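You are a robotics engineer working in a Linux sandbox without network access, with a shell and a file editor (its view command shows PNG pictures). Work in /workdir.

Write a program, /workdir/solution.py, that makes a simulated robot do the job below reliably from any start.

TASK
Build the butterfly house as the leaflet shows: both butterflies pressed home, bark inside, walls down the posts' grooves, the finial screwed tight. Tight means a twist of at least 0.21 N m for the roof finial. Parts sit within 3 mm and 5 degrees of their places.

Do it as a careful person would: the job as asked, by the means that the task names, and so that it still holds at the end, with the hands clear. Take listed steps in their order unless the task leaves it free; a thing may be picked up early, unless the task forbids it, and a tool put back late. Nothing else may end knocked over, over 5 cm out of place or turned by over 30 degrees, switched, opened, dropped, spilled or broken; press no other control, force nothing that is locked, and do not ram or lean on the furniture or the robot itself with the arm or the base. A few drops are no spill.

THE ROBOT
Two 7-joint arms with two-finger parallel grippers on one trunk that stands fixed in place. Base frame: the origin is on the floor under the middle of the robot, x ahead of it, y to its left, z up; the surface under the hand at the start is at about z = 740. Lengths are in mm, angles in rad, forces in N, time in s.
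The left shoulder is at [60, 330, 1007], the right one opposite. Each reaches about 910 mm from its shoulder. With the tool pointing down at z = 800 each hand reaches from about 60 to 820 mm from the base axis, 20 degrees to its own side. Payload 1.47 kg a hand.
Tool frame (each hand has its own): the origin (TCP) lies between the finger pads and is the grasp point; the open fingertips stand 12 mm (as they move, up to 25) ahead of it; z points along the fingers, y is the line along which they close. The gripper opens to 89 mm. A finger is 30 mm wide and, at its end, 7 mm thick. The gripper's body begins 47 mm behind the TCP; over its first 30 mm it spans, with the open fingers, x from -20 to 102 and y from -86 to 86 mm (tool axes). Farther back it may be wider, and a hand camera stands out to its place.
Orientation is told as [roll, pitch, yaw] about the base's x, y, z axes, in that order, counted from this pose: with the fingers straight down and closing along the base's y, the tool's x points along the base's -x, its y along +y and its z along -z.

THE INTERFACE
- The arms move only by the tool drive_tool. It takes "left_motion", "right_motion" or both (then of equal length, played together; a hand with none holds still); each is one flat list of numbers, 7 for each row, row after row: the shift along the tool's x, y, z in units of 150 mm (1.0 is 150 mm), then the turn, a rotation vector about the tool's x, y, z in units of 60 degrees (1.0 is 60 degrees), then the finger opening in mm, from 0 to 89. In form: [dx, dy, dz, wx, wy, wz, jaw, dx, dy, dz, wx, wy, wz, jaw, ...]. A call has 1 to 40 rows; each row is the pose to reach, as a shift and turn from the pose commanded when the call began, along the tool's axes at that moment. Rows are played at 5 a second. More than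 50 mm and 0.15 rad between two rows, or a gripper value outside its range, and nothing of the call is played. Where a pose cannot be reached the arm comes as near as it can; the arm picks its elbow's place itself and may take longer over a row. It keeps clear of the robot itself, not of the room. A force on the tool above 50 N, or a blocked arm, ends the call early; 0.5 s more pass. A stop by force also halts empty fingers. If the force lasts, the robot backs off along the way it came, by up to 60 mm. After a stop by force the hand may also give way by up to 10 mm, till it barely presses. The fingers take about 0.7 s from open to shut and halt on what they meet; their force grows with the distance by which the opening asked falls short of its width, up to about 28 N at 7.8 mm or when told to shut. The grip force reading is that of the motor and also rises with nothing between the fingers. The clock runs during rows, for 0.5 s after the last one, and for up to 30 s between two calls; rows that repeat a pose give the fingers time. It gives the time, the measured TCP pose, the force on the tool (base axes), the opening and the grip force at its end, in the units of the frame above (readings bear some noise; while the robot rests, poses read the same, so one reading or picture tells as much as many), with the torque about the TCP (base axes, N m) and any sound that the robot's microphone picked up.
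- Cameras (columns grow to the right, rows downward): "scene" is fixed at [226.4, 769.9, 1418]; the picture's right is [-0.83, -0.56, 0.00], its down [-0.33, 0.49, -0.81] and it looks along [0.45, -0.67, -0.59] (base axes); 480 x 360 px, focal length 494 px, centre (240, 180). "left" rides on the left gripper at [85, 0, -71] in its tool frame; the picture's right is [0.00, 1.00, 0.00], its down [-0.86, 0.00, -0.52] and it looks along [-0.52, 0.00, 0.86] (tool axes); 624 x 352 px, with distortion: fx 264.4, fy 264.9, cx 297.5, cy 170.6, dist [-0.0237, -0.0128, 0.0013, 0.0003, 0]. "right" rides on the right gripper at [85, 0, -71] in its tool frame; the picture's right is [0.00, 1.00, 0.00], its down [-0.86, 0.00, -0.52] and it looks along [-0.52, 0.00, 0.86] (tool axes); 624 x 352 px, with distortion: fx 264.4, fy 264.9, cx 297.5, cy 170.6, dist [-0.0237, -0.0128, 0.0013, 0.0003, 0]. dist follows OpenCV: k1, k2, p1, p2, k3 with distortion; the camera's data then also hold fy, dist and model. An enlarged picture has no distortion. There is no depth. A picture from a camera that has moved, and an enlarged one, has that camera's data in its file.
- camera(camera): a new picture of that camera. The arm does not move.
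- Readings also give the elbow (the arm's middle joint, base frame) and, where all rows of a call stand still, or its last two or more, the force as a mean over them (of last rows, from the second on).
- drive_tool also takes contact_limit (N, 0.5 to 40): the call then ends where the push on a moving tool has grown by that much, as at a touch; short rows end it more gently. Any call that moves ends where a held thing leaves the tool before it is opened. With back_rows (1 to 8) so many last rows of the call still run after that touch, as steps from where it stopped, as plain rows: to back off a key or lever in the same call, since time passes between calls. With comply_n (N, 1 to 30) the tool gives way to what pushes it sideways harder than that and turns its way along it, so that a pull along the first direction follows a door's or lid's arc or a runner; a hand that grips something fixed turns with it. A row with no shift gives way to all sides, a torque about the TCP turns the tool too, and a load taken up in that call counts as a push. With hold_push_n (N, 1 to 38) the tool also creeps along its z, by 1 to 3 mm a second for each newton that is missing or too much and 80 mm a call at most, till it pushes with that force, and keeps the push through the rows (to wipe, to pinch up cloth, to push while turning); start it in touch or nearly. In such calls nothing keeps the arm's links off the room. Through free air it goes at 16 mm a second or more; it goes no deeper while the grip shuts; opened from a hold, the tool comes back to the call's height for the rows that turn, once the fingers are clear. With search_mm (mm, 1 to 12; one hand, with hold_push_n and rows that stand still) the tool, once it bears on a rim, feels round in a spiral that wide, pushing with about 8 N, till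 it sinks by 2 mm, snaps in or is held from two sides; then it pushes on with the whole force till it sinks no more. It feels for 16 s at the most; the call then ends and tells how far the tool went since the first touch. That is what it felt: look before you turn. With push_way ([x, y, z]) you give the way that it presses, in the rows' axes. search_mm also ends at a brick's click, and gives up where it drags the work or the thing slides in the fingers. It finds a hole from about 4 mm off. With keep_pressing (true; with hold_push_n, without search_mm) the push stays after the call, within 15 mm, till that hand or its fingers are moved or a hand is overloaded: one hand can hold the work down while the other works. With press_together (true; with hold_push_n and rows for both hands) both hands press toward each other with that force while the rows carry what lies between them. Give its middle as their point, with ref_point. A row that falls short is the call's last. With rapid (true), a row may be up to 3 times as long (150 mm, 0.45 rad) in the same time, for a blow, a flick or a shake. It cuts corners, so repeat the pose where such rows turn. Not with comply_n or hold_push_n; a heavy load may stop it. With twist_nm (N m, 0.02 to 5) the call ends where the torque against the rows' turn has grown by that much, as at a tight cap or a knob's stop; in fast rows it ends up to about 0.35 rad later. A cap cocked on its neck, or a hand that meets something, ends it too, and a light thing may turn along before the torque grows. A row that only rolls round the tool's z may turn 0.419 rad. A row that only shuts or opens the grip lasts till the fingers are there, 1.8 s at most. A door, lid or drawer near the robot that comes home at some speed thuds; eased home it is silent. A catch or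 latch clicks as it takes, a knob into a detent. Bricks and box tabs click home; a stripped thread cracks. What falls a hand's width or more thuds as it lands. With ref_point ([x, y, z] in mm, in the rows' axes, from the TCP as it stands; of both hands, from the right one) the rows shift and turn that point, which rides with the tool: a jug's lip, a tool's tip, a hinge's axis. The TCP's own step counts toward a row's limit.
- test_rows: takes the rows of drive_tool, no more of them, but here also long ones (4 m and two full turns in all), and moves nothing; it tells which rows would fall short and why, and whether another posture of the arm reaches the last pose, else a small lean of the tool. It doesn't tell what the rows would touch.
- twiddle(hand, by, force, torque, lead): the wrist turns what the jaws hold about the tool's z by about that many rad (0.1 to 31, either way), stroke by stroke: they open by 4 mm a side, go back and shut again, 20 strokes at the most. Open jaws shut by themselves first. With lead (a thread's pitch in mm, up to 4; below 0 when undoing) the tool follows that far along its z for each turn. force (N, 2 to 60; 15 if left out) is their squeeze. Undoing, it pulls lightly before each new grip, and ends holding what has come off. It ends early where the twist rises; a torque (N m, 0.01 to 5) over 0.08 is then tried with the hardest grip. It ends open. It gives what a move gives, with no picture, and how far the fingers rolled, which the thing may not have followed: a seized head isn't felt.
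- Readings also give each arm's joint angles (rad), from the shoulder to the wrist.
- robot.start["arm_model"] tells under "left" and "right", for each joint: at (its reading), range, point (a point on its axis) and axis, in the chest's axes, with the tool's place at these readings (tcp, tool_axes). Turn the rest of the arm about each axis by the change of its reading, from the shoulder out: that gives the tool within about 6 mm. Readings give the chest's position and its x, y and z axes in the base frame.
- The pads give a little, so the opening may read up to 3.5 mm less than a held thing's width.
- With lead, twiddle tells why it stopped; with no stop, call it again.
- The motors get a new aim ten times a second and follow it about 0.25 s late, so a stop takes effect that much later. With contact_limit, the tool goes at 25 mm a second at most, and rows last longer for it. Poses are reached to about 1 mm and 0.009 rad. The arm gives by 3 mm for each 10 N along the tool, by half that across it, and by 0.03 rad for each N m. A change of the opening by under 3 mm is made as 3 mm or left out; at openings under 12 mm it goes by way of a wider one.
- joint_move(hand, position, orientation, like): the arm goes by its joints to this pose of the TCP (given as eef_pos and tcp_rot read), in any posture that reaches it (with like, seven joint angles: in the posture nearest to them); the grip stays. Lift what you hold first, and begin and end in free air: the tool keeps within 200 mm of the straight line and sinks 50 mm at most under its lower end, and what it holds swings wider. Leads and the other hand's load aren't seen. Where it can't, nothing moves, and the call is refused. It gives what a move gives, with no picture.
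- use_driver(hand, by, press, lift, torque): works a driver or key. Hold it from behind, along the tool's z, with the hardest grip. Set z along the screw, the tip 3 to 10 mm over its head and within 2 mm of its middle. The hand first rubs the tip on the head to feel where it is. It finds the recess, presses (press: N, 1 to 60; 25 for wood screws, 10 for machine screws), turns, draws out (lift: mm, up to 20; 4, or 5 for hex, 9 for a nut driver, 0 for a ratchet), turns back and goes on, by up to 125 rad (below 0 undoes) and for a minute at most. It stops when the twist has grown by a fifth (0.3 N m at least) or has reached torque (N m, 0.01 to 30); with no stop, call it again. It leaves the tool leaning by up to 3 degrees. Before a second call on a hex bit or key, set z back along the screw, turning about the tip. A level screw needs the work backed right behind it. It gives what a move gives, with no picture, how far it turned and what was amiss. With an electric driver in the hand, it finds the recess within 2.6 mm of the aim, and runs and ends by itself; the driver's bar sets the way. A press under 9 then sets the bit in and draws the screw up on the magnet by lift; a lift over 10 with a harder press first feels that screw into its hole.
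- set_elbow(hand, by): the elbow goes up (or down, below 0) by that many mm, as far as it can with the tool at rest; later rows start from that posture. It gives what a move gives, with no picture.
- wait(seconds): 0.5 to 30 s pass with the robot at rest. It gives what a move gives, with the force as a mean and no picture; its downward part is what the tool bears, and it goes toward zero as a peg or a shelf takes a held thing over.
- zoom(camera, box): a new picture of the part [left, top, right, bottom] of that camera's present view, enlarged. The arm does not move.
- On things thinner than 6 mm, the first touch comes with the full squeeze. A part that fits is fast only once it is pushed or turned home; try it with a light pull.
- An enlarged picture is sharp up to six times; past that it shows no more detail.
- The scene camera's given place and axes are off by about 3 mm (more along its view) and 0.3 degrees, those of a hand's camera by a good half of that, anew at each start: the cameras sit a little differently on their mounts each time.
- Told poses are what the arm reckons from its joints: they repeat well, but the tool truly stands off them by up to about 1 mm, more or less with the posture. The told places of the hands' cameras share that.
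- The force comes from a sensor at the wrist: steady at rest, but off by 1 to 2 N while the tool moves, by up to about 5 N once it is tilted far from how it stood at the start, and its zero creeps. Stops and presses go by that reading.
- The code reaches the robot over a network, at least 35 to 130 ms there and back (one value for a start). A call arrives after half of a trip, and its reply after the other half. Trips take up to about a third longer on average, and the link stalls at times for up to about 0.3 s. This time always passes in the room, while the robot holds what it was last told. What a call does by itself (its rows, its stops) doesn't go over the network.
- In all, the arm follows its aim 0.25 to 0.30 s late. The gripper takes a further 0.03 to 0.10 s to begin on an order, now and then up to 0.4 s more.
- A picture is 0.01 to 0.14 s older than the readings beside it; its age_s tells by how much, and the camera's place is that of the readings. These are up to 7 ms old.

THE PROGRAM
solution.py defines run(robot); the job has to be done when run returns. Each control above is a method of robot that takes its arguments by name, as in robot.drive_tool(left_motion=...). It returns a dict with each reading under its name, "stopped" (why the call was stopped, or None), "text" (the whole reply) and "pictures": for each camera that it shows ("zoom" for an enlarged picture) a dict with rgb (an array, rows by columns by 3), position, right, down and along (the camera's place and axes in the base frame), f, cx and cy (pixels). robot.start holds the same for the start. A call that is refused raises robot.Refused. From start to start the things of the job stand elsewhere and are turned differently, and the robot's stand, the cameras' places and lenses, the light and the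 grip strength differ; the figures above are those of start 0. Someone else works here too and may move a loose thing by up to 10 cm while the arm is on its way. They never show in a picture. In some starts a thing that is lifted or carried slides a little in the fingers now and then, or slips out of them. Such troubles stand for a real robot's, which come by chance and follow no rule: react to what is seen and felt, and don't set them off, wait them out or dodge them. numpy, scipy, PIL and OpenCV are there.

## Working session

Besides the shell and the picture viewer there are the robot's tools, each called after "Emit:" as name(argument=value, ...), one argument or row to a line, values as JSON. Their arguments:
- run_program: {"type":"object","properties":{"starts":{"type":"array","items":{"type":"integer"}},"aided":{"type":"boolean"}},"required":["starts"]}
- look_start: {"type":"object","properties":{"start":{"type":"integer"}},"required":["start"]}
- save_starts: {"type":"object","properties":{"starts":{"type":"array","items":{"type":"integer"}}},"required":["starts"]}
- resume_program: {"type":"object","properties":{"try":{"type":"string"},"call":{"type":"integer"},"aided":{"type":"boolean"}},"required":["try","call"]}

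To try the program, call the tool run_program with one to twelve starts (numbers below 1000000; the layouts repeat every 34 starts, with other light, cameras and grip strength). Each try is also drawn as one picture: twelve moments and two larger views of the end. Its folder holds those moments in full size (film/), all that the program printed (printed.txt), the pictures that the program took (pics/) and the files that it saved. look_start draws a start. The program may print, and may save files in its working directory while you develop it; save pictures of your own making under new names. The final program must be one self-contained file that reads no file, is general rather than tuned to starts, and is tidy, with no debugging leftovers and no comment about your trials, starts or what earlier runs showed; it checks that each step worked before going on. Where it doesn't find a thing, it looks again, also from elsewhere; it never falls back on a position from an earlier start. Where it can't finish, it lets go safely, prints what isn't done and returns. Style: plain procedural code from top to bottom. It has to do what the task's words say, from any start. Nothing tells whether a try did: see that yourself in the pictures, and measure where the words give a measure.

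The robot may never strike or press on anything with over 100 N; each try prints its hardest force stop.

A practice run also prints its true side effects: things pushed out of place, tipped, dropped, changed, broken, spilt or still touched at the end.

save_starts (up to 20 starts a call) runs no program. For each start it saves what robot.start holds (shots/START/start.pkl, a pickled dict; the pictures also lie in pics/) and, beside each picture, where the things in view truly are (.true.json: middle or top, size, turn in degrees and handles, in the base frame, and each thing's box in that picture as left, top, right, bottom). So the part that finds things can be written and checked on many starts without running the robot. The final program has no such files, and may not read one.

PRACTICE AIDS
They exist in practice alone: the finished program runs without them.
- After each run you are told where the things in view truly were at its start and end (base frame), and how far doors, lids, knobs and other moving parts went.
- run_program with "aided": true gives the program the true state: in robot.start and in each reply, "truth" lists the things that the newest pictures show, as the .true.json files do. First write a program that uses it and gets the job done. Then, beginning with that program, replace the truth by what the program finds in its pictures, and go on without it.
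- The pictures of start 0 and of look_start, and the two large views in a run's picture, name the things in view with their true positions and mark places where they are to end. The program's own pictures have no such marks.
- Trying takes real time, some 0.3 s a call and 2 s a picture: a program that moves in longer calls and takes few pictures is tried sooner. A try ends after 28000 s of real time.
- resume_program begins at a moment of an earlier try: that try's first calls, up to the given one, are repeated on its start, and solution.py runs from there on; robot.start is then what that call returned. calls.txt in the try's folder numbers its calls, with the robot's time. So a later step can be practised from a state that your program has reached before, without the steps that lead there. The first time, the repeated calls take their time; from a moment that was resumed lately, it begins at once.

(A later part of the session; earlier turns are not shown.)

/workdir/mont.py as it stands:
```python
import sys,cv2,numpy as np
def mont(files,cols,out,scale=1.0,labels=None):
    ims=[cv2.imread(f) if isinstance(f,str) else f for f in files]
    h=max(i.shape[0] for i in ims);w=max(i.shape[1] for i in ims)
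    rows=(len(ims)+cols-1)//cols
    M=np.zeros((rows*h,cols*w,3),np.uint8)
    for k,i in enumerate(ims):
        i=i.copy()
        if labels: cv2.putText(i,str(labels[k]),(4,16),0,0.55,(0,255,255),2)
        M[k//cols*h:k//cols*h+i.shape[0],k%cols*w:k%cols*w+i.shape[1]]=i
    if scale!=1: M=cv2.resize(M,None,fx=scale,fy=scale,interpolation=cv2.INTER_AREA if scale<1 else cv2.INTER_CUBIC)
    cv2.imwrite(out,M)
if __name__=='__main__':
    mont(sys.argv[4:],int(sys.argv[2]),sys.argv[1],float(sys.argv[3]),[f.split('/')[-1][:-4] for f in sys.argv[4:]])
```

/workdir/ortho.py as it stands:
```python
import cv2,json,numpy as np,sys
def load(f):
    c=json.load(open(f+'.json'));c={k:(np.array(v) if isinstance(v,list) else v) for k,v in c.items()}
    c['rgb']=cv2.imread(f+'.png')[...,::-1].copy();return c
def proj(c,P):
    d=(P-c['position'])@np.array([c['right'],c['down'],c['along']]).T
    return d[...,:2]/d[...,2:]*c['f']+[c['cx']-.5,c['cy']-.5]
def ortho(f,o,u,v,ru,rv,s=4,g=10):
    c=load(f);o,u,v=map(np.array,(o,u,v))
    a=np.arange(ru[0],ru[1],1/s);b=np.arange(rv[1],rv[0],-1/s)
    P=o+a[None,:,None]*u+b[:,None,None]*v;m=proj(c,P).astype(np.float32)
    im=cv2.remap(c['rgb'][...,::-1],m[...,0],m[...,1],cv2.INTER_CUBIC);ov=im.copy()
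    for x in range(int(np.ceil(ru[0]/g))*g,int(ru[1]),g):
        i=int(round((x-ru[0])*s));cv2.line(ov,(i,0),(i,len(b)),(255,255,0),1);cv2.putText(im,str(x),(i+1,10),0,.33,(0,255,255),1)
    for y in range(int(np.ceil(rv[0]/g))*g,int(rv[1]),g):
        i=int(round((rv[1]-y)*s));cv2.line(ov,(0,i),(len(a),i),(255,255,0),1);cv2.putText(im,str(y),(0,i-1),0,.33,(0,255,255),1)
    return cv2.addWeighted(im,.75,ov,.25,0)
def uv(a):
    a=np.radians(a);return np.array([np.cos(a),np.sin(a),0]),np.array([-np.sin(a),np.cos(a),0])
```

```bash
cd /workdir && cat src/d_robot.py src/e_find.py
```

```text
# ---------------------------------------------------------------- moving and looking

NOW = {}
SIDE = {"left": 1, "right": -1}


class Trouble(Exception):
    """A step did not go as meant."""


def order(control, **arguments):
    try:
        reply = getattr(NOW["robot"], control)(**arguments)
    except NOW["robot"].Refused as refusal:
        raise Trouble(f"{control} was refused: {refusal}")
    NOW["read"].update(reply)
    return reply


def reading(hand, name):
    return np.array(NOW["read"][f"{hand}_{name}"], float)


def tool(hand):
    return pose(reading(hand, "eef_pos"), Rotation.from_euler("xyz", reading(hand, "tcp_rot")).as_matrix() @ DOWN)


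def glide(hand, goal, speed=200, gap=None, **options):
    """Moves the tool straight to a pose. Tells whether it got there without a stop."""
    start = NOW["aim"][hand]
    NOW["gap"][hand] = NOW["gap"][hand] if gap is None else gap
    step = inv(start) @ goal
    shift, turn = step[:3, 3], rotvec(step)
    count = int(max(norm(shift) / (speed / 5), norm(turn) / 0.12)) + 1
    rows = [float(v) for k in range(1, count + 1)
            for v in (*shift * k / count / 150, *turn * k / count / (60 * DEG), NOW["gap"][hand])]
    reply = order("drive_tool", **{hand + "_motion": rows}, **options)
    distance, angle = apart(tool(hand), goal)
    arrived = not reply["stopped"] and distance < 3.5 and angle < 2
    NOW["aim"][hand] = goal if arrived and "hold_push_n" not in options else tool(hand)
    return arrived


def set_gap(hand, gap):
    NOW["gap"][hand] = gap
    order("drive_tool", **{hand + "_motion": [0.0] * 6 + [float(gap)]})


def obstacles(*but):
    return [t for t in NOW["things"] if t["pose"] is not None and not t["held"] and not any(t is b for b in but)]


def load(hand):
    return next((t for t in NOW["things"] if t["held"] == hand), None)


def riders(hand):
    """The balls that ride on a tool: the gripper's and those of what it holds."""
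    thing = load(hand)
    balls = gripper_balls(round(float(reading(hand, "finger_gap")) / 4) * 4, True)
    return np.r_[balls, placed(thing["grip"], part_balls(thing["kind"]))] if thing else balls


def travel(hand, goal):
    """Takes an arm to a posture, around whatever stands in the way."""
    way = find_way(hand, reading(hand, "joint angles"), goal, riders(hand), obstacles())
    if way is None:
        raise Trouble("there is no free way")
    for a, b in zip(way, way[1:]):
        for q in np.linspace(a, b, int(np.abs(b - a).max() / 1.7) + 2)[1:]:
            T = forward(hand, q)[7]
            reply = order("joint_move", hand=hand, position=T[:3, 3].tolist(), like=q.tolist(),
                          orientation=Rotation.from_matrix(T[:3, :3] @ DOWN).as_euler("xyz").tolist())
            if reply["stopped"] or apart(tool(hand), T)[0] > 5:
                NOW["aim"][hand] = tool(hand)
                raise Trouble(f"the arm stopped on its way: {reply['stopped']}")
            NOW["aim"][hand] = T


def go_to(hand, T):
    way = reach(hand, [T], obstacles())
    if way is None:
        raise Trouble("a pose is out of reach")
    travel(hand, way[0][0])


def leaning(place, heading, lean, roll=0):
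    """A tool pose that points down and leans toward a heading; with no roll the camera is on the near side."""
    return pose(place, rot(Z * heading * DEG) @ rot(-Y * lean * DEG) @ DOWN @ rot(Z * roll * DEG))


def park(hand):
    T = leaning((420, SIDE[hand] * 490, 1130), -SIDE[hand] * 65, 22)
    if apart(tool(hand), T)[0] > 10:
        go_to(hand, T)


def take_view(hand, box):
    picture = order("zoom", camera=hand, box=[float(v) for v in box])["pictures"]["zoom"]
    view = make_view(picture, (hand, *np.rint(NOW["aim"][hand][:3, 3] / 20)), NOW["mount"][hand])
    view.update(hand=hand, tool=tool(hand), gap=float(reading(hand, "finger_gap")))
    view["blockers"] = [(gripper_solids(round(view["gap"]))[:-3], view["tool"], 1.5)]
    return view


def zoom(hand, points, margin=1.2):
    """An enlarged view from a hand's camera that holds these points."""
    lens = NOW["robot"].start["pictures"][hand]
    size = np.array(lens["rgb"].shape[1::-1], float)
    rays = at(inv(tool(hand) @ CAMERA), points)
    rays = (rays[:, :2] / np.maximum(rays[:, 2:], 10)).clip((-1.3, -0.75), (1.3, 0.75))
    r2 = (rays ** 2).sum(1, keepdims=True)
    pixels = rays * (1 + lens["dist"][0] * r2 + lens["dist"][1] * r2 ** 2) * lens["f"] + (lens["cx"], lens["cy"])
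    half = size * np.clip((np.ptp(pixels, axis=0) / size).max() * margin / 2, 1 / 12, 1 / 2)
    middle = ((pixels.min(0) + pixels.max(0)) / 2).clip(half, size - half)
    return take_view(hand, np.r_[middle - half, middle + half])


def begin(robot):
    NOW.update(robot=robot, read=dict(robot.start), things=[], mount={hand: np.zeros(3) for hand in HANDS})
    NOW.update(aim={hand: tool(hand) for hand in HANDS}, gap={hand: 89 for hand in HANDS}, wood={}, gauged=set())


def mount_error(view):
    """How far a hand's camera sits off its told place, along its own axes, from the rims of the finger pads."""
    half, tip = view["gap"] / 2, tip_reach(view["gap"]) - 0.7
    pads = shape([box((-15, 13), (side * half, side * (half + 0.1)), (tip - 28, tip)) for side in (-1, 1)], step=0.5)
    x, y, z = pads["edge"].T
    rims = (np.abs(y) < half + 0.01) & ((z > tip - 0.01) | (x < -14.99))
    pads.update({key: pads[key][rims] for key in EDGE_DATA})
    fit = fit_edges(pads, view["tool"], doubt(2.5, 0.02, 0.02), [dict(view, blockers=[])], [], view["eye"], 2)
    return view["from base"][:3, :3] @ (view["tool"] - fit["pose"])[:3, 3] if fit["match"] > 0.6 else None


# ---------------------------------------------------------------- finding things

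# Brightness, red less green and green less blue (logarithms, counted from the bench's wood), and their spreads.
TINTS = {"wood": (-0.08, -0.01, 0, 0.3, 0.03, 0.04), "ivory": (0.1, -0.11, -0.16, 0.35, 0.04, 0.06),
         "slate": (-0.5, -0.22, -0.25, 0.3, 0.04, 0.04), "pink": (-0.45, 0.41, -0.34, 0.3, 0.08, 0.07),
         "teal": (-0.75, -0.75, -0.12, 0.4, 0.2, 0.08), "yellow": (-0.4, 0.1, 0.9, 0.3, 0.08, 0.3),
         "cedar": (-0.35, 0.25, 0.19, 0.25, 0.05, 0.06), "red": (-0.66, 0.87, -0.07, 0.3, 0.16, 0.08),
         "brown": (-1.2, 0.17, 0.05, 0.4, 0.09, 0.07), "copper": (-0.6, 0.52, 0.45, 0.6, 0.17, 0.22),
         "green": (-0.68, -0.7, 0.45, 0.35, 0.25, 0.17), "navy": (-0.8, -0.33, -0.7, 0.45, 0.18, 0.25),
         "black": (-1.4, -0.05, -0.1, 0.45, 0.08, 0.14)}
MIXES = {"orange": ("copper", "cedar", "black", "brown"), "blue": ("navy", "slate", "black"), "pine": (),
         "black": ("black", "brown"), "copper": ("copper", "cedar"), "wall": ("teal", "pink", "yellow"),
         "paper": ("ivory", "red", "cedar", "brown", "black", "teal", "yellow", "pink")}
WALLS = ("side wall", "back wall", "front wall")
BUTTERFLIES = ("orange butterfly", "blue butterfly")
# For each rack: the kinds that a seat takes, and where such a part sits.
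SEATS = {"post rack": [(("post",), pose((x, 0, 9))) for x in POST_SEATS],
         "wall rack": [(WALLS, pose((x, y, 6.5))) for x, y in WALL_SEATS],
         "bark rack": [(("bark",), yawed(90, (x, 0, 8))) for x in BARK_SEATS]
         + [(BUTTERFLIES, pose((x, 0, 7))) for x in STEM_SEATS]}
STOCKED = {rack: merged([(SHAPES[rack], np.eye(4))] + [(wall_shape("wall", []) if kinds == WALLS else SHAPES[kinds[0]], T)
                                                       for kinds, T in seats if kinds != BUTTERFLIES])
           for rack, seats in SEATS.items()}
# How a loose part may rest: its tilt, its roll about its own axis and how far something props it up.
RESTS = {"cup": ((0, 0, 0), (90, 0, 0), (180, 0, 0)), "finial": ((91, 0, 0), (0, 0, 0), (122, 0, 0)),
         "post": ((90, 0, 0),), "bark": ((90, 0, 0), (90, 90, 0)), **dict.fromkeys(WALLS, ((90, 0, 0),)),
         **dict.fromkeys(BUTTERFLIES, ((80, 0, 0), (75, 180, 0), (70, 90, 0), (70, -90, 0), (180, 0, 0), (105, 0, 0)))}
STATIONS = ((575, 230, 0, 28), (500, 160, 35, 30), (640, 400, -25, 30), (690, 170, 0, 38))


def add_thing(kind):
    NOW["things"].append(dict(kind=kind, pose=None, base=None, held=None, done=False))
    return NOW["things"][-1]


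def things_of(*kinds):
    return [t for t in NOW["things"] if t["kind"] in kinds]


def set_pose(thing, T):
    """Notes where a thing is; whatever sits in it goes along."""
    for other in NOW["things"]:
        if other["base"] is thing:
            other["pose"] = None if T is None else T @ other["seat"]
    thing["pose"] = T


def seat_in(thing, base, T):
    thing.update(pose=T, base=base, seat=inv(base["pose"]) @ T if base else None, held=None)


def blockers(*but):
    return [(SHAPES[t["kind"]]["solids"], t["pose"], 1.0 if not any(t is b["base"] for b in but) else -0.1)
            for t in obstacles(*but) if t["kind"] != "leaflet"]


def resting(kind, tilt, roll, raised):
    """The pose of a part at rest, counted from the spot on the table under its middle."""
    R = rot(X * tilt * DEG) @ rot(Z * roll * DEG)
    middle = R @ SHAPES[kind]["middle"]
    return pose((-middle[0], -middle[1], raised - (SHAPES[kind]["corners"] @ R.T)[:, 2].min()), R)


def twins(kind, T):
    """The poses that look nearly the same as this one."""
    turns = {"floor": [Z * np.pi], "post": [Z * k * np.pi / 2 for k in (1, 2, 3)], "bark rack": [Z * np.pi]}.get(kind, [])
    poses = [T] + [T @ turned(np.eye(4), turn, SHAPES[kind]["middle"]) for turn in turns]
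    if T[2, 2] < 0.5 and kind in ("post", "cup", "side wall", "front wall"):
        poses += [U @ turned(np.eye(4), Y * np.pi, SHAPES[kind]["middle"]) for U in poses]
    return poses


def evidence(view, colours):
    """For each colour a map that is 1 where the picture shows it, -1 on bare wood and 0 where something is known."""
    if "shares" not in view:
        log = np.log((view["smooth"] + 10) / (NOW["wood"][view["hand"]] + 10)).astype(np.float32)
        tint = np.stack([log.mean(-1), log[..., 0] - log[..., 1], log[..., 1] - log[..., 2]], -1)
        likely = {name: (1 + (((tint - np.float32(v[:3])) / np.float32(v[3:])) ** 2).sum(-1) / 6) ** -5 / np.prod(v[3:])
                  for name, v in TINTS.items()}
        total = sum(likely.values()) + 0.3
        view["shares"] = {name: value / total for name, value in likely.items()}
    maps = [1.3 * sum(view["shares"][name] for name in MIXES.get(c, (c,))) - 0.7 * view["shares"]["wood"] - 0.3
            if c != "pine" else 0 * view["shares"]["wood"] for c in colours]
    return np.array(maps)


def unexplained(view, known):
    """A mask of the pixels that show none of the known things."""
    mask = np.ones(view["rgb"].shape[:2], np.uint8)
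    for solids, T, _ in known + view["blockers"]:
        for piece in solids:
            pixels, depth = project(view, at(T, piece["points"]))
            if (depth > 5).sum() > 2:
                cv2.fillConvexPoly(mask, cv2.convexHull(np.rint(pixels[depth > 5].clip(-9000, 9000)).astype(np.int32)), 0)
    return cv2.erode(mask, np.ones((3, 3), np.uint8))


def colour_scorer(model, view, known):
    """A function that rates poses by how well the model's colours fill their patch of the picture, and no more."""
    few = slice(None, None, len(model["skin"]) // 220 + 1)
    skin, normal, area = model["skin"][few], model["normal"][few], model["area"][few]
    colours, index = np.unique(model["colour"][few], return_inverse=True)
    maps = np.pad(evidence(view, colours) * unexplained(view, known), ((0, 0), (1, 1), (1, 1)))

    def score(poses):
        R, place = poses[:, :3, :3], poses[:, None, :3, 3]
        weight = np.maximum((unit((view["eye"] - place) @ R - skin) * normal).sum(-1), 0) * area
        total = 0
        for scale, sign in ((1, 1), (1.6, -0.4)):
            points = (skin.mean(0) + (skin - skin.mean(0)) * scale) @ R.transpose(0, 2, 1) + place
            x, y = np.rint(project(view, points)[0] + 1).clip(0, (maps.shape[2] - 1, maps.shape[1] - 1)).astype(int).T
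            total = total + sign * (maps[index, y.T, x.T] * weight).sum(1)
        return total / weight.sum(1)
    return score, maps[:, 1:-1, 1:-1], skin, index


def candidates(kind, view, known):
    """Likely poses of a thing on the table, with their colour scores."""
    model = STOCKED.get(kind, SHAPES[kind])
    score, maps, skin, index = colour_scorer(model, view, known)
    key = np.argmin([(m > 0.5).mean() + 9 * ((index == k).mean() < 0.1 or m.max() < 0.5) for k, m in enumerate(maps)])
    rows, columns = np.nonzero(maps[key] > 0.5)
    if len(rows) < 4:
        return []
    rays = np.c_[(np.c_[columns, rows] - view["centre"]) / view["f"], np.ones(len(rows))] @ view["from base"][:3, :3]
    spots = view["eye"] + rays * (TABLE + 20 - view["eye"][2]) / np.minimum(rays[:, 2:], -0.01)
    cell, crowd = np.unique(np.rint(spots[:, :2] / model["size"] * 3), axis=0, return_inverse=True, return_counts=True)[1:]
    chance = (spots[:, 0] > 340) * (spots[:, 0] < 1100) * (np.abs(spots[:, 1]) < 850) * np.minimum(1, 25 / crowd[cell])
    if not chance.any():
        return []
    found = []
    for rest in RESTS.get(kind, ((0, 0, 0),)):
        def poses(tries):
            T = np.tile(np.eye(4), (len(tries), 1, 1))
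            T[:, :3, :3], T[:, :2, 3], T[:, 2, 3] = spin(2, tries[:, 2]), tries[:, :2], TABLE
            return T @ resting(kind, *rest)

        tries = np.c_[np.zeros((1500, 2)), RNG.uniform(-np.pi, np.pi, 1500) * (0.2 if kind == "leaflet" else 1)]
        points = np.einsum("nij,nj->ni", poses(tries)[:, :3], np.c_[RNG.choice(skin[index == key], 1500), np.ones(1500)])
        ray = rays[RNG.choice(len(rays), 1500, p=chance / chance.sum())]
        tries[:, :2] = (view["eye"] + ray * (points[:, 2:] - view["eye"][2]) / ray[:, 2:] - points)[:, :2]
        scores = score(poses(tries))
        for _ in range(4):
            best, spread = tries[scores.argmax()], np.array([0.09 * model["size"]] * 2 + [0.25])
            scores[(norm(tries[:, :2] - best[:2]) < 0.3 * model["size"]) & (np.cos(tries[:, 2] - best[2]) > 0.7)] = -9
            for shrink in (1, 0.6, 0.35, 0.2):
                near = best + np.r_[np.zeros((1, 3)), RNG.normal(size=(70, 3)) * spread * shrink]
                rated = score(poses(near))
                best = near[rated.argmax()]
            found.append((rated.max(), poses(best[None])[0], view))
    return found


def close_views(hand, kind, T):
    """An enlarged view of a thing and, if it is large, one of its top."""
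    corners = STOCKED.get(kind, SHAPES[kind])["corners"]
    views = [zoom(hand, at(T, corners), 1.15 + 14 / SHAPES[kind]["size"])]
    if kind in ("post", "bark", *WALLS):
        views.append(zoom(hand, at(T, corners[corners[:, 2] > corners[:, 2].max() - 12]), 1.6))
    return views


def identify(kind, poses, errors, views, known):
    """Of these poses and their twins, the fit that the views bear out best."""
    model = STOCKED.get(kind, SHAPES[kind])
    score = colour_scorer(model, views[0], known)[0]
    fits = [fit_edges(model, T, errors, views, known, searches=2) for U in poses for T in twins(kind, U)]
    for fit in fits:
        fit["colour"] = score(fit["pose"][None])[0]
        fit["merit"] = fit["match"] * min(1, fit["length"] / 300) + 0.4 * min(fit["colour"], 0.7)
    return max(fits, key=lambda fit: fit["merit"])


def is_plain(fit, kind):
    """Whether a fit leaves no doubt that the thing is there."""
    return fit["match"] > 0.55 and fit["colour"] > 0.15 and fit["merit"] > 0.75


def find(thing, views):
    """Looks for a thing in overviews from where the hands stand, and checks the likely places in enlarged views."""
    kind, known = thing["kind"], blockers(thing)
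    size = SHAPES[kind]["size"]
    ranked = sorted((c for view in views for c in candidates(kind, view, known)), key=lambda c: -c[0])
    fits = []
    for _ in range(4):
        if not ranked or ranked[0][0] < 0.2 or (fits and max(f["merit"] for f in fits) > 0.95):
            break
        best, T, view = ranked[0]
        middle = at(T, SHAPES[kind]["middle"])
        same = [c[2] is view and norm(at(c[1], SHAPES[kind]["middle"]) - middle) < 0.3 * size for c in ranked]
        poses = [c[1] for c, near in zip(ranked, same) if near and c[0] > best - 0.3][:6 if size < 100 else 2]
        errors = doubt(3, 4, 7, 1.5) if size < 100 else doubt(4, 0.3, 2, 1.5)
        fits.append(identify(kind, poses, errors, close_views(view["hand"], kind, T), known))
        ranked = [c for c, near in zip(ranked, same) if not near]
    fits = [fit for fit in fits if is_plain(fit, kind)]
    if fits:
        set_pose(thing, max(fits, key=lambda fit: fit["merit"])["pose"])


def read_rack(rack, hands):
    """Finds the parts that stand in a rack's seats."""
    hand = min(hands, key=lambda h: norm(at(tool(h), CAMERA[:3, 3]) - rack["pose"][:3, 3]))
    seats = [(kinds, rack["pose"] @ T) for kinds, T in SEATS[rack["kind"]]]
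    for kinds, T in seats:
        wanted = {t["kind"]: t for t in things_of(*kinds) if t["pose"] is None and t["base"] is None and not t["held"]}
        if not wanted or kinds == BUTTERFLIES or any(norm(t["pose"][:3, 3] - T[:3, 3]) < 8 for t in obstacles()):
            continue
        known = [(SHAPES[rack["kind"]]["solids"], rack["pose"], -0.1)]
        known += [(SHAPES[k[0]]["solids"], U, 1.0) for k, U in seats if U is not T and k == kinds]
        views = close_views(hand, kinds[0], T)
        in_front = [b for b in known[1:] if norm(b[1][:3, 3] - views[0]["eye"]) < norm(T[:3, 3] - views[0]["eye"])]
        kind = max(wanted, key=lambda k: colour_scorer(SHAPES[k], views[0], in_front)[0](T[None])[0])
        fit = identify(kind, [T], doubt(1.2, 1.2, 1, 0.7), views, known[:1] + in_front)
        if fit["match"] > 0.55:
            seat_in(wanted[kind], rack, fit["pose"])


def overview(hand):
    """A view of the bench from a hand; the first one also gauges the camera."""
    if hand not in NOW["gauged"]:
        error = mount_error(take_view(hand, (130, 200, 470, 352)))
        if error is not None:
            NOW["mount"][hand] = error
            NOW["gauged"].add(hand)
    view = take_view(hand, (45, 0, 555, 288))
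    if hand not in NOW["wood"]:
        bench = np.array(list(itertools.product(range(430, 850, 10), range(-550, 550, 10), [TABLE])))
        pixels = project(view, bench)[0]
        x, y = pixels[in_picture(view, pixels) & ~hidden(bench, view["eye"], view["blockers"])].astype(int).T
        NOW["wood"][hand] = np.median(view["smooth"][y, x], axis=0)
    return view


def look_for_lost():
    """Looks over the bench, from more and more places, until every thing's pose is known."""
    def lost():
        return [t for t in NOW["things"] if t["pose"] is None and t["base"] is None and not t["held"]]

    hands = [hand for hand in HANDS if not load(hand)]
    for x, y, heading, lean in STATIONS:
        if not lost():
            break
        for hand in sorted(HANDS, key=lambda h: SIDE[h] * tool(h)[1, 3]):
            if hand in hands:
                if NOW["gap"][hand] < 89:
                    set_gap(hand, 89)
                go_to(hand, leaning((x, SIDE[hand] * y, 1150), SIDE[hand] * heading, lean, 180))
            else:
                park(hand)
        views = [overview(hand) for hand in hands]
        for thing in lost():
            if thing["kind"] in ("leaflet", "floor", *SEATS):
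                find(thing, views)
        for rack in things_of(*SEATS):
            if rack["pose"] is not None:
                read_rack(rack, hands)
        for thing in lost():
            if thing["kind"] not in ("leaflet", "floor", *SEATS):
                find(thing, views)
    return not lost()
```

```bash
cd /workdir && cat dev.py mock.py t5.py solution.py; ls runs tmp | head -120
```

```text
import sys,os,json,time
sys.path.insert(0,'/workdir')
import glob as _g
for _f in sorted(_g.glob('/workdir/src/*.py')): exec(compile(open(_f).read(),_f,'exec'))
from ortho import load as load_pic
from mont import mont
np.set_printoptions(precision=2,suppress=True,linewidth=170)
def V(f,corr=(0,0,0)):
    c=load_pic(f);return make_view(c,tuple(np.round(c['position']/3)),corr)
def draw(view,items,blockers=[],scale=1,im=None):
    im=cv2.resize(view['rgb'][...,::-1],None,fx=scale,fy=scale,interpolation=cv2.INTER_CUBIC) if im is None else im
    for model,T in items:
        p,px,n,l=visible_edges(model,T,view,blockers+view['blockers'],most=900)
        if not len(p): continue
        w,s=edge_peaks(view,px,n,7);ok=(s*np.exp(-.5*(w/1.2)**2)).max(1)>.3
        for q,o in zip(px,ok): cv2.circle(im,tuple(np.rint(((q+.5)*scale-.5)*8).astype(int)),5,(0,255,0) if o else (255,0,255),-1,cv2.LINE_AA,3)
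    return im
def ypr(T):
    return np.r_[T[:3,3],Rotation.from_matrix(T[:3,:3]).as_euler('ZYX')/DEG]
import pickle
SURV=[0,4,5,6,9,17,22,27,32]
def survey_data(s):
    vs,tr=pickle.load(open(f'/workdir/runs/011_start{s}/views.pkl','rb'))
    for v in vs:
        v['smooth']=cv2.GaussianBlur(v['rgb'].astype(np.float32),(0,0),0.7);v['blockers']=[(gripper_solids(round(v['gap']))[:-3],v['tool'],1.5)]
    return vs,tr
def remount(v,corr):
    C=shifted(inv(v['from base']),inv(v['from base'])[:3,:3]@corr);return dict(v,eye=C[:3,3],**{'from base':inv(C)})
KIND={'butterfly house floor':'floor','grooved corner post':'post','plain back wall':'back wall','one-slot side wall':'side wall','three-slot front wall':'front wall','bark strip':'bark','butterfly house roof':'roof','copper nectar cup':'cup','roof finial':'finial','orange stem butterfly':'orange butterfly','blue stem butterfly':'blue butterfly'}
def true_pose(t):
    k=KIND[t['name']];c=np.array(t['centre'])
    mid={'floor':(0,-33,122),'post':(0,0,80.5),'bark':(0,0,62.5),'roof':(0,0,34.5),'cup':(0,0,14),'finial':(0,0,20)}.get(k,(0,0,74.5) if 'wall' in k else (0,2,29.5))
    R=rot(Z*(t['yaw']+(90 if k=='bark' else 0))*DEG)
    if 'butterfly' in k or t['tilt']>30: R=R@rot(X*t['tilt']*DEG)
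    T=pose(c,R)@pose(-np.array(mid))
    if k in('floor','roof','cup') and t['tilt']==0 and abs(T[2,3]-740)<1.1: T[2,3]=740
    return k,T
@functools.cache
def tiles_of(s):
    vs,tr=survey_data(s);o={}
    for h in HANDS:
        c=mount_error([v for v in vs if v['hand']==h and v['tag']=='cal'][0])
        o[h]=[remount(v,c) for v in vs if v['hand']==h and v['tag'] in('full','tile','cal')]
    return o,[true_pose(t) for t in tr]
def ortho_m(views,T,ru,rv,s=3,g=10):
    a=np.arange(ru[0],ru[1],1/s);b=np.arange(rv[1],rv[0],-1/s)
    P=at(T,np.stack(np.broadcast_arrays(a[None],b[:,None],0.),-1));im=np.zeros(P.shape[:2]+(3,),np.uint8)
    for v in sorted(views,key=lambda v:v['f']):
        px=project(v,P)[0];ok=in_picture(v,px);im[ok]=cv2.remap(v['rgb'][...,::-1],px.astype(np.float32),None,cv2.INTER_CUBIC)[ok]
    ov=im.copy()
    for x in range(int(np.ceil(ru[0]/g))*g,int(ru[1]),g):
        i=int(round((x-ru[0])*s));cv2.line(ov,(i,0),(i,len(b)),(255,255,0),1)
        if x%(2*g)==0: cv2.putText(im,str(x),(i+1,10),0,.33,(0,0,255),1)
    for y in range(int(np.ceil(rv[0]/g))*g,int(rv[1]),g):
        i=int(round((rv[1]-y)*s));cv2.line(ov,(0,i),(len(a),i),(255,255,0),1);cv2.putText(im,str(y),(0,i-1),0,.33,(0,0,255),1)
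    return cv2.addWeighted(im,.75,ov,.25,0)
def true_racks(tr):
    W=[T for k,T in tr if 'wall' in k];P=[T for k,T in tr if k=='post'];B=sorted([T for k,T in tr if k=='bark'],key=lambda T:-T[1,3]);o={}
    F=[T for k,T in tr if k=='front wall'][0];Bk=[T for k,T in tr if k=='back wall'][0];d=(Bk-F)[:3,3]
    c=np.mean([T[:3,3] for T in W],0);o['wall rack']=yawed(np.arctan2(d[1],d[0])/DEG-np.arctan2(100,-104)/DEG,(*c[:2],740))
    P=sorted(P,key=lambda T:T[1,3]);d=(P[-1]-P[0])[:3,3];c=np.mean([T[:3,3] for T in P],0);o['post rack']=yawed(np.arctan2(d[1],d[0])/DEG,(*c[:2],740))
    d=(B[1]-B[0])[:3,3];o['bark rack']=yawed(np.arctan2(d[1],d[0])/DEG,(*B[0][:2,3],740))@pose((91,0,0))
    return o
ALL=("leaflet","floor","wall rack","bark rack","post rack","roof","side wall","side wall","back wall","front wall","post","post","post","post","bark","bark","orange butterfly","blue butterfly","cup","finial")
def versus(thing,tr):
    "distance of the middle and angle to the nearest true pose"
    k=thing['kind'];c=[T for j,T in tr if j==k]
    if not c or thing['pose'] is None: return (0,0)
    m=SHAPES[k]['middle'];T=thing['pose'];U=min(c,key=lambda U:norm(at(U,m)-at(T,m)))
    n={'roof':4,'cup':72,'bark':2,'post rack':2,'wall rack':2}.get(k,2 if 'wall' in k else 1)
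    return norm(at(U,m)-at(T,m)),(min(apart(U,T@yawed(360*i/n))[1] for i in range(n)) if k!='finial' else abs(np.arccos(T[2,2])-np.arccos(U[2,2]))/DEG)
"kinematic stand-in for smoke tests"
import pickle,sys,runpy,os
import dev as D
import numpy as np
from scipy.spatial.transform import Rotation
class Robot:
    class Refused(Exception): pass
    def __init__(s,n=0):
        s.start=pickle.load(open(f'/workdir/shots/{n}/start.pkl','rb'));s.r=dict(s.start);s.q={h:np.array(s.start[h+'_joint angles']) for h in D.HANDS}
    def out(s,**k):
        for h in D.HANDS:
            T=D.forward(h,s.q[h])[7];s.r[h+'_eef_pos']=T[:3,3].tolist();s.r[h+'_tcp_rot']=Rotation.from_matrix(T[:3,:3]@D.DOWN).as_euler('xyz').tolist();s.r[h+'_joint angles']=s.q[h].tolist()
        return dict(s.r,**k)
    def joint_move(s,hand,position,orientation,like):
        s.r['t']+=.7+np.abs(s.q[hand]-like).max();s.q[hand]=np.array(like);return s.out()
    def drive_tool(s,**k):
        for h in D.HANDS:
            if h+'_motion' in k:
                rows=np.reshape(k[h+'_motion'],(-1,7));T0=D.forward(h,s.q[h])[7];assert len(rows)<=40
                for r in rows:
                    s.q[h]=D.follow(h,s.q[h][None],T0@D.pose(r[:3]*150,D.rot(r[3:6]*60*D.DEG)))[0];s.r[h+'_finger_gap']=r[6];s.r['t']+=.2
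                assert np.isfinite(s.q[h]).all()
        return s.out()
    def zoom(s,camera,box):
        T=D.forward(camera,s.q[camera])[7]@D.CAMERA;k=624/(box[2]-box[0])
        return s.out(pictures=dict(zoom=dict(rgb=np.full((350,624,3),128,np.uint8),position=T[:3,3],right=T[:3,0],down=T[:3,1],along=T[:3,2],f=264.4*k,cx=(297.5-box[0])*k,cy=(170.6-box[1])*k)))
class SurveyRobot(Robot):
    "zooms are made from the saved tiles (first station only)"
    def __init__(s,n):
        super().__init__(n);s.vs=D.survey_data(n)[0];s.zooms=0
        for h in D.HANDS: s.r[h+'_finger_gap']=[v for v in s.vs if v['hand']==h][0]['gap']
    def out(s,**k):
        r=super().out(**k)
        for h in D.HANDS:
            T=[v for v in s.vs if v['hand']==h][0]['tool']
            if D.norm(T[:3,3]-r[h+'_eef_pos'])<4: r[h+'_eef_pos']=T[:3,3].tolist();r[h+'_tcp_rot']=Rotation.from_matrix(T[:3,:3]@D.DOWN).as_euler('xyz').tolist()
        return r
    def zoom(s,camera,box):
        s.zooms+=1;vs=[v for v in s.vs if v['hand']==camera and v['tag']!='park'];C=D.inv(vs[0]['from base'])
        if D.norm(D.forward(camera,s.q[camera])[7][:3,3]-vs[0]['tool'][:3,3])>4: return super().zoom(camera,box)
        if tuple(box)==(130,200,470,352):
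            v=vs[-1];return s.out(pictures=dict(zoom=dict(rgb=v['rgb'],position=C[:3,3],right=C[:3,0],down=C[:3,1],along=C[:3,2],f=v['f'],cx=v['centre'][0]+.5,cy=v['centre'][1]+.5)))
        c=(np.reshape(box,(2,2))-(297.5,170.6))/264.4;u=c.copy()
        for _ in range(8): r2=(u**2).sum(1,keepdims=True);u=c/(1-.0237*r2-.0128*r2**2)
        f=min(624/(u[1,0]-u[0,0]),350/(u[1,1]-u[0,1]));cc=np.array([312,175])-u.mean(0)*f
        xy=(np.stack(np.meshgrid(np.arange(624)+.5,np.arange(350)+.5),-1)-cc)/f;im=np.zeros((350,624,3),np.uint8)
        for v in sorted(vs,key=lambda v:v['f']):
            px=xy*v['f']+v['centre'];ok=D.in_picture(v,px);src=v['rgb'] if v['f']<1.5*f else D.cv2.GaussianBlur(v['rgb'],(0,0),.6*v['f']/f)
            im[ok]=D.cv2.remap(src,px.astype(np.float32),None,D.cv2.INTER_CUBIC)[ok]
        return s.out(pictures=dict(zoom=dict(rgb=im,position=C[:3,3],right=C[:3,0],down=C[:3,1],along=C[:3,2],f=f,cx=cc[0],cy=cc[1])))
if __name__=='__main__':
    os.chdir('/workdir/tmp')
    for n in sys.argv[1:] or [0]: runpy.run_path('/workdir/solution.py')['run'](Robot(int(n)))
import dev,mock
from dev import *
dev.STATIONS=STATIONS[:1]
_id=dev.identify
def ident(kind,poses,*a):
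    t=time.time();f=_id(kind,poses,*a);d=versus(dict(kind=kind,pose=f['pose']),tr)
    LOG.append(f"{kind[:6]}{'R' if 'rack' in kind else ''} m{f['match']:.2f} c{f['colour']:.2f} ({d[0]:.0f},{d[1]:.0f})"+('!!' if d[0]>4 or d[1]>4 else ''));return f
dev.identify=ident
for s in map(int,sys.argv[1:]) if sys.argv[1:] else SURV:
    r=mock.SurveyRobot(s);begin(r);tr=tiles_of(s)[1];tr=tr+list(true_racks(tr).items());LOG=[]
    for k in ALL: add_thing(k)
    t=time.time();look_for_lost()
    print(s,'%.0fs'%(time.time()-t),r.zooms,'LOST',[t['kind'] for t in NOW['things'] if t['pose'] is None],'; '.join(LOG))
    pickle.dump(NOW['things'],open(f'tmp/things{s}.pkl','wb'))
import sys; sys.path.insert(0,'/workdir')
from dev import *
import pickle
def run(robot):
    t0=time.time();a=time.strftime('%X')
    begin(robot);out=[];truth={}
    def snap(h,box,tag):
        v=take_view(h,box);v['tag']=tag;del v['smooth'],v['blockers'];out.append(v)
        for t in NOW['read'].get('truth',[]): truth[(t['name'],tuple(t['centre']))]=t
    for h in HANDS:
        s=SIDE[h]
        go_to(h,leaning((575,s*230,1150),0,28,180))
        snap(h,(0,0,624,352),'full')
        for x in np.linspace(40,624-60-156,4):
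            for y in np.linspace(0,200,4): snap(h,(x,y,x+156,y+88),'tile')
        snap(h,(130,200,470,352),'cal')
        park(h);snap(h,(0,0,624,352),'park')
    pickle.dump((out,list(truth.values())),open('views.pkl','wb'))
    print(NOW['read']['t'],round(time.time()-t0),a)
runs:
002_start1
004_start9
005_start9
006_start0
007_start0
008_start0
009_start0
009_start1
009_start2
009_start3
009_start4
009_start5
010_start1
011_start0
011_start17
011_start22
011_start27
011_start32
011_start4
011_start5
011_start6
011_start9

tmp:
a.png
b.png
colours.pkl
things0.pkl
things4.pkl
things9.pkl
views.pkl
```

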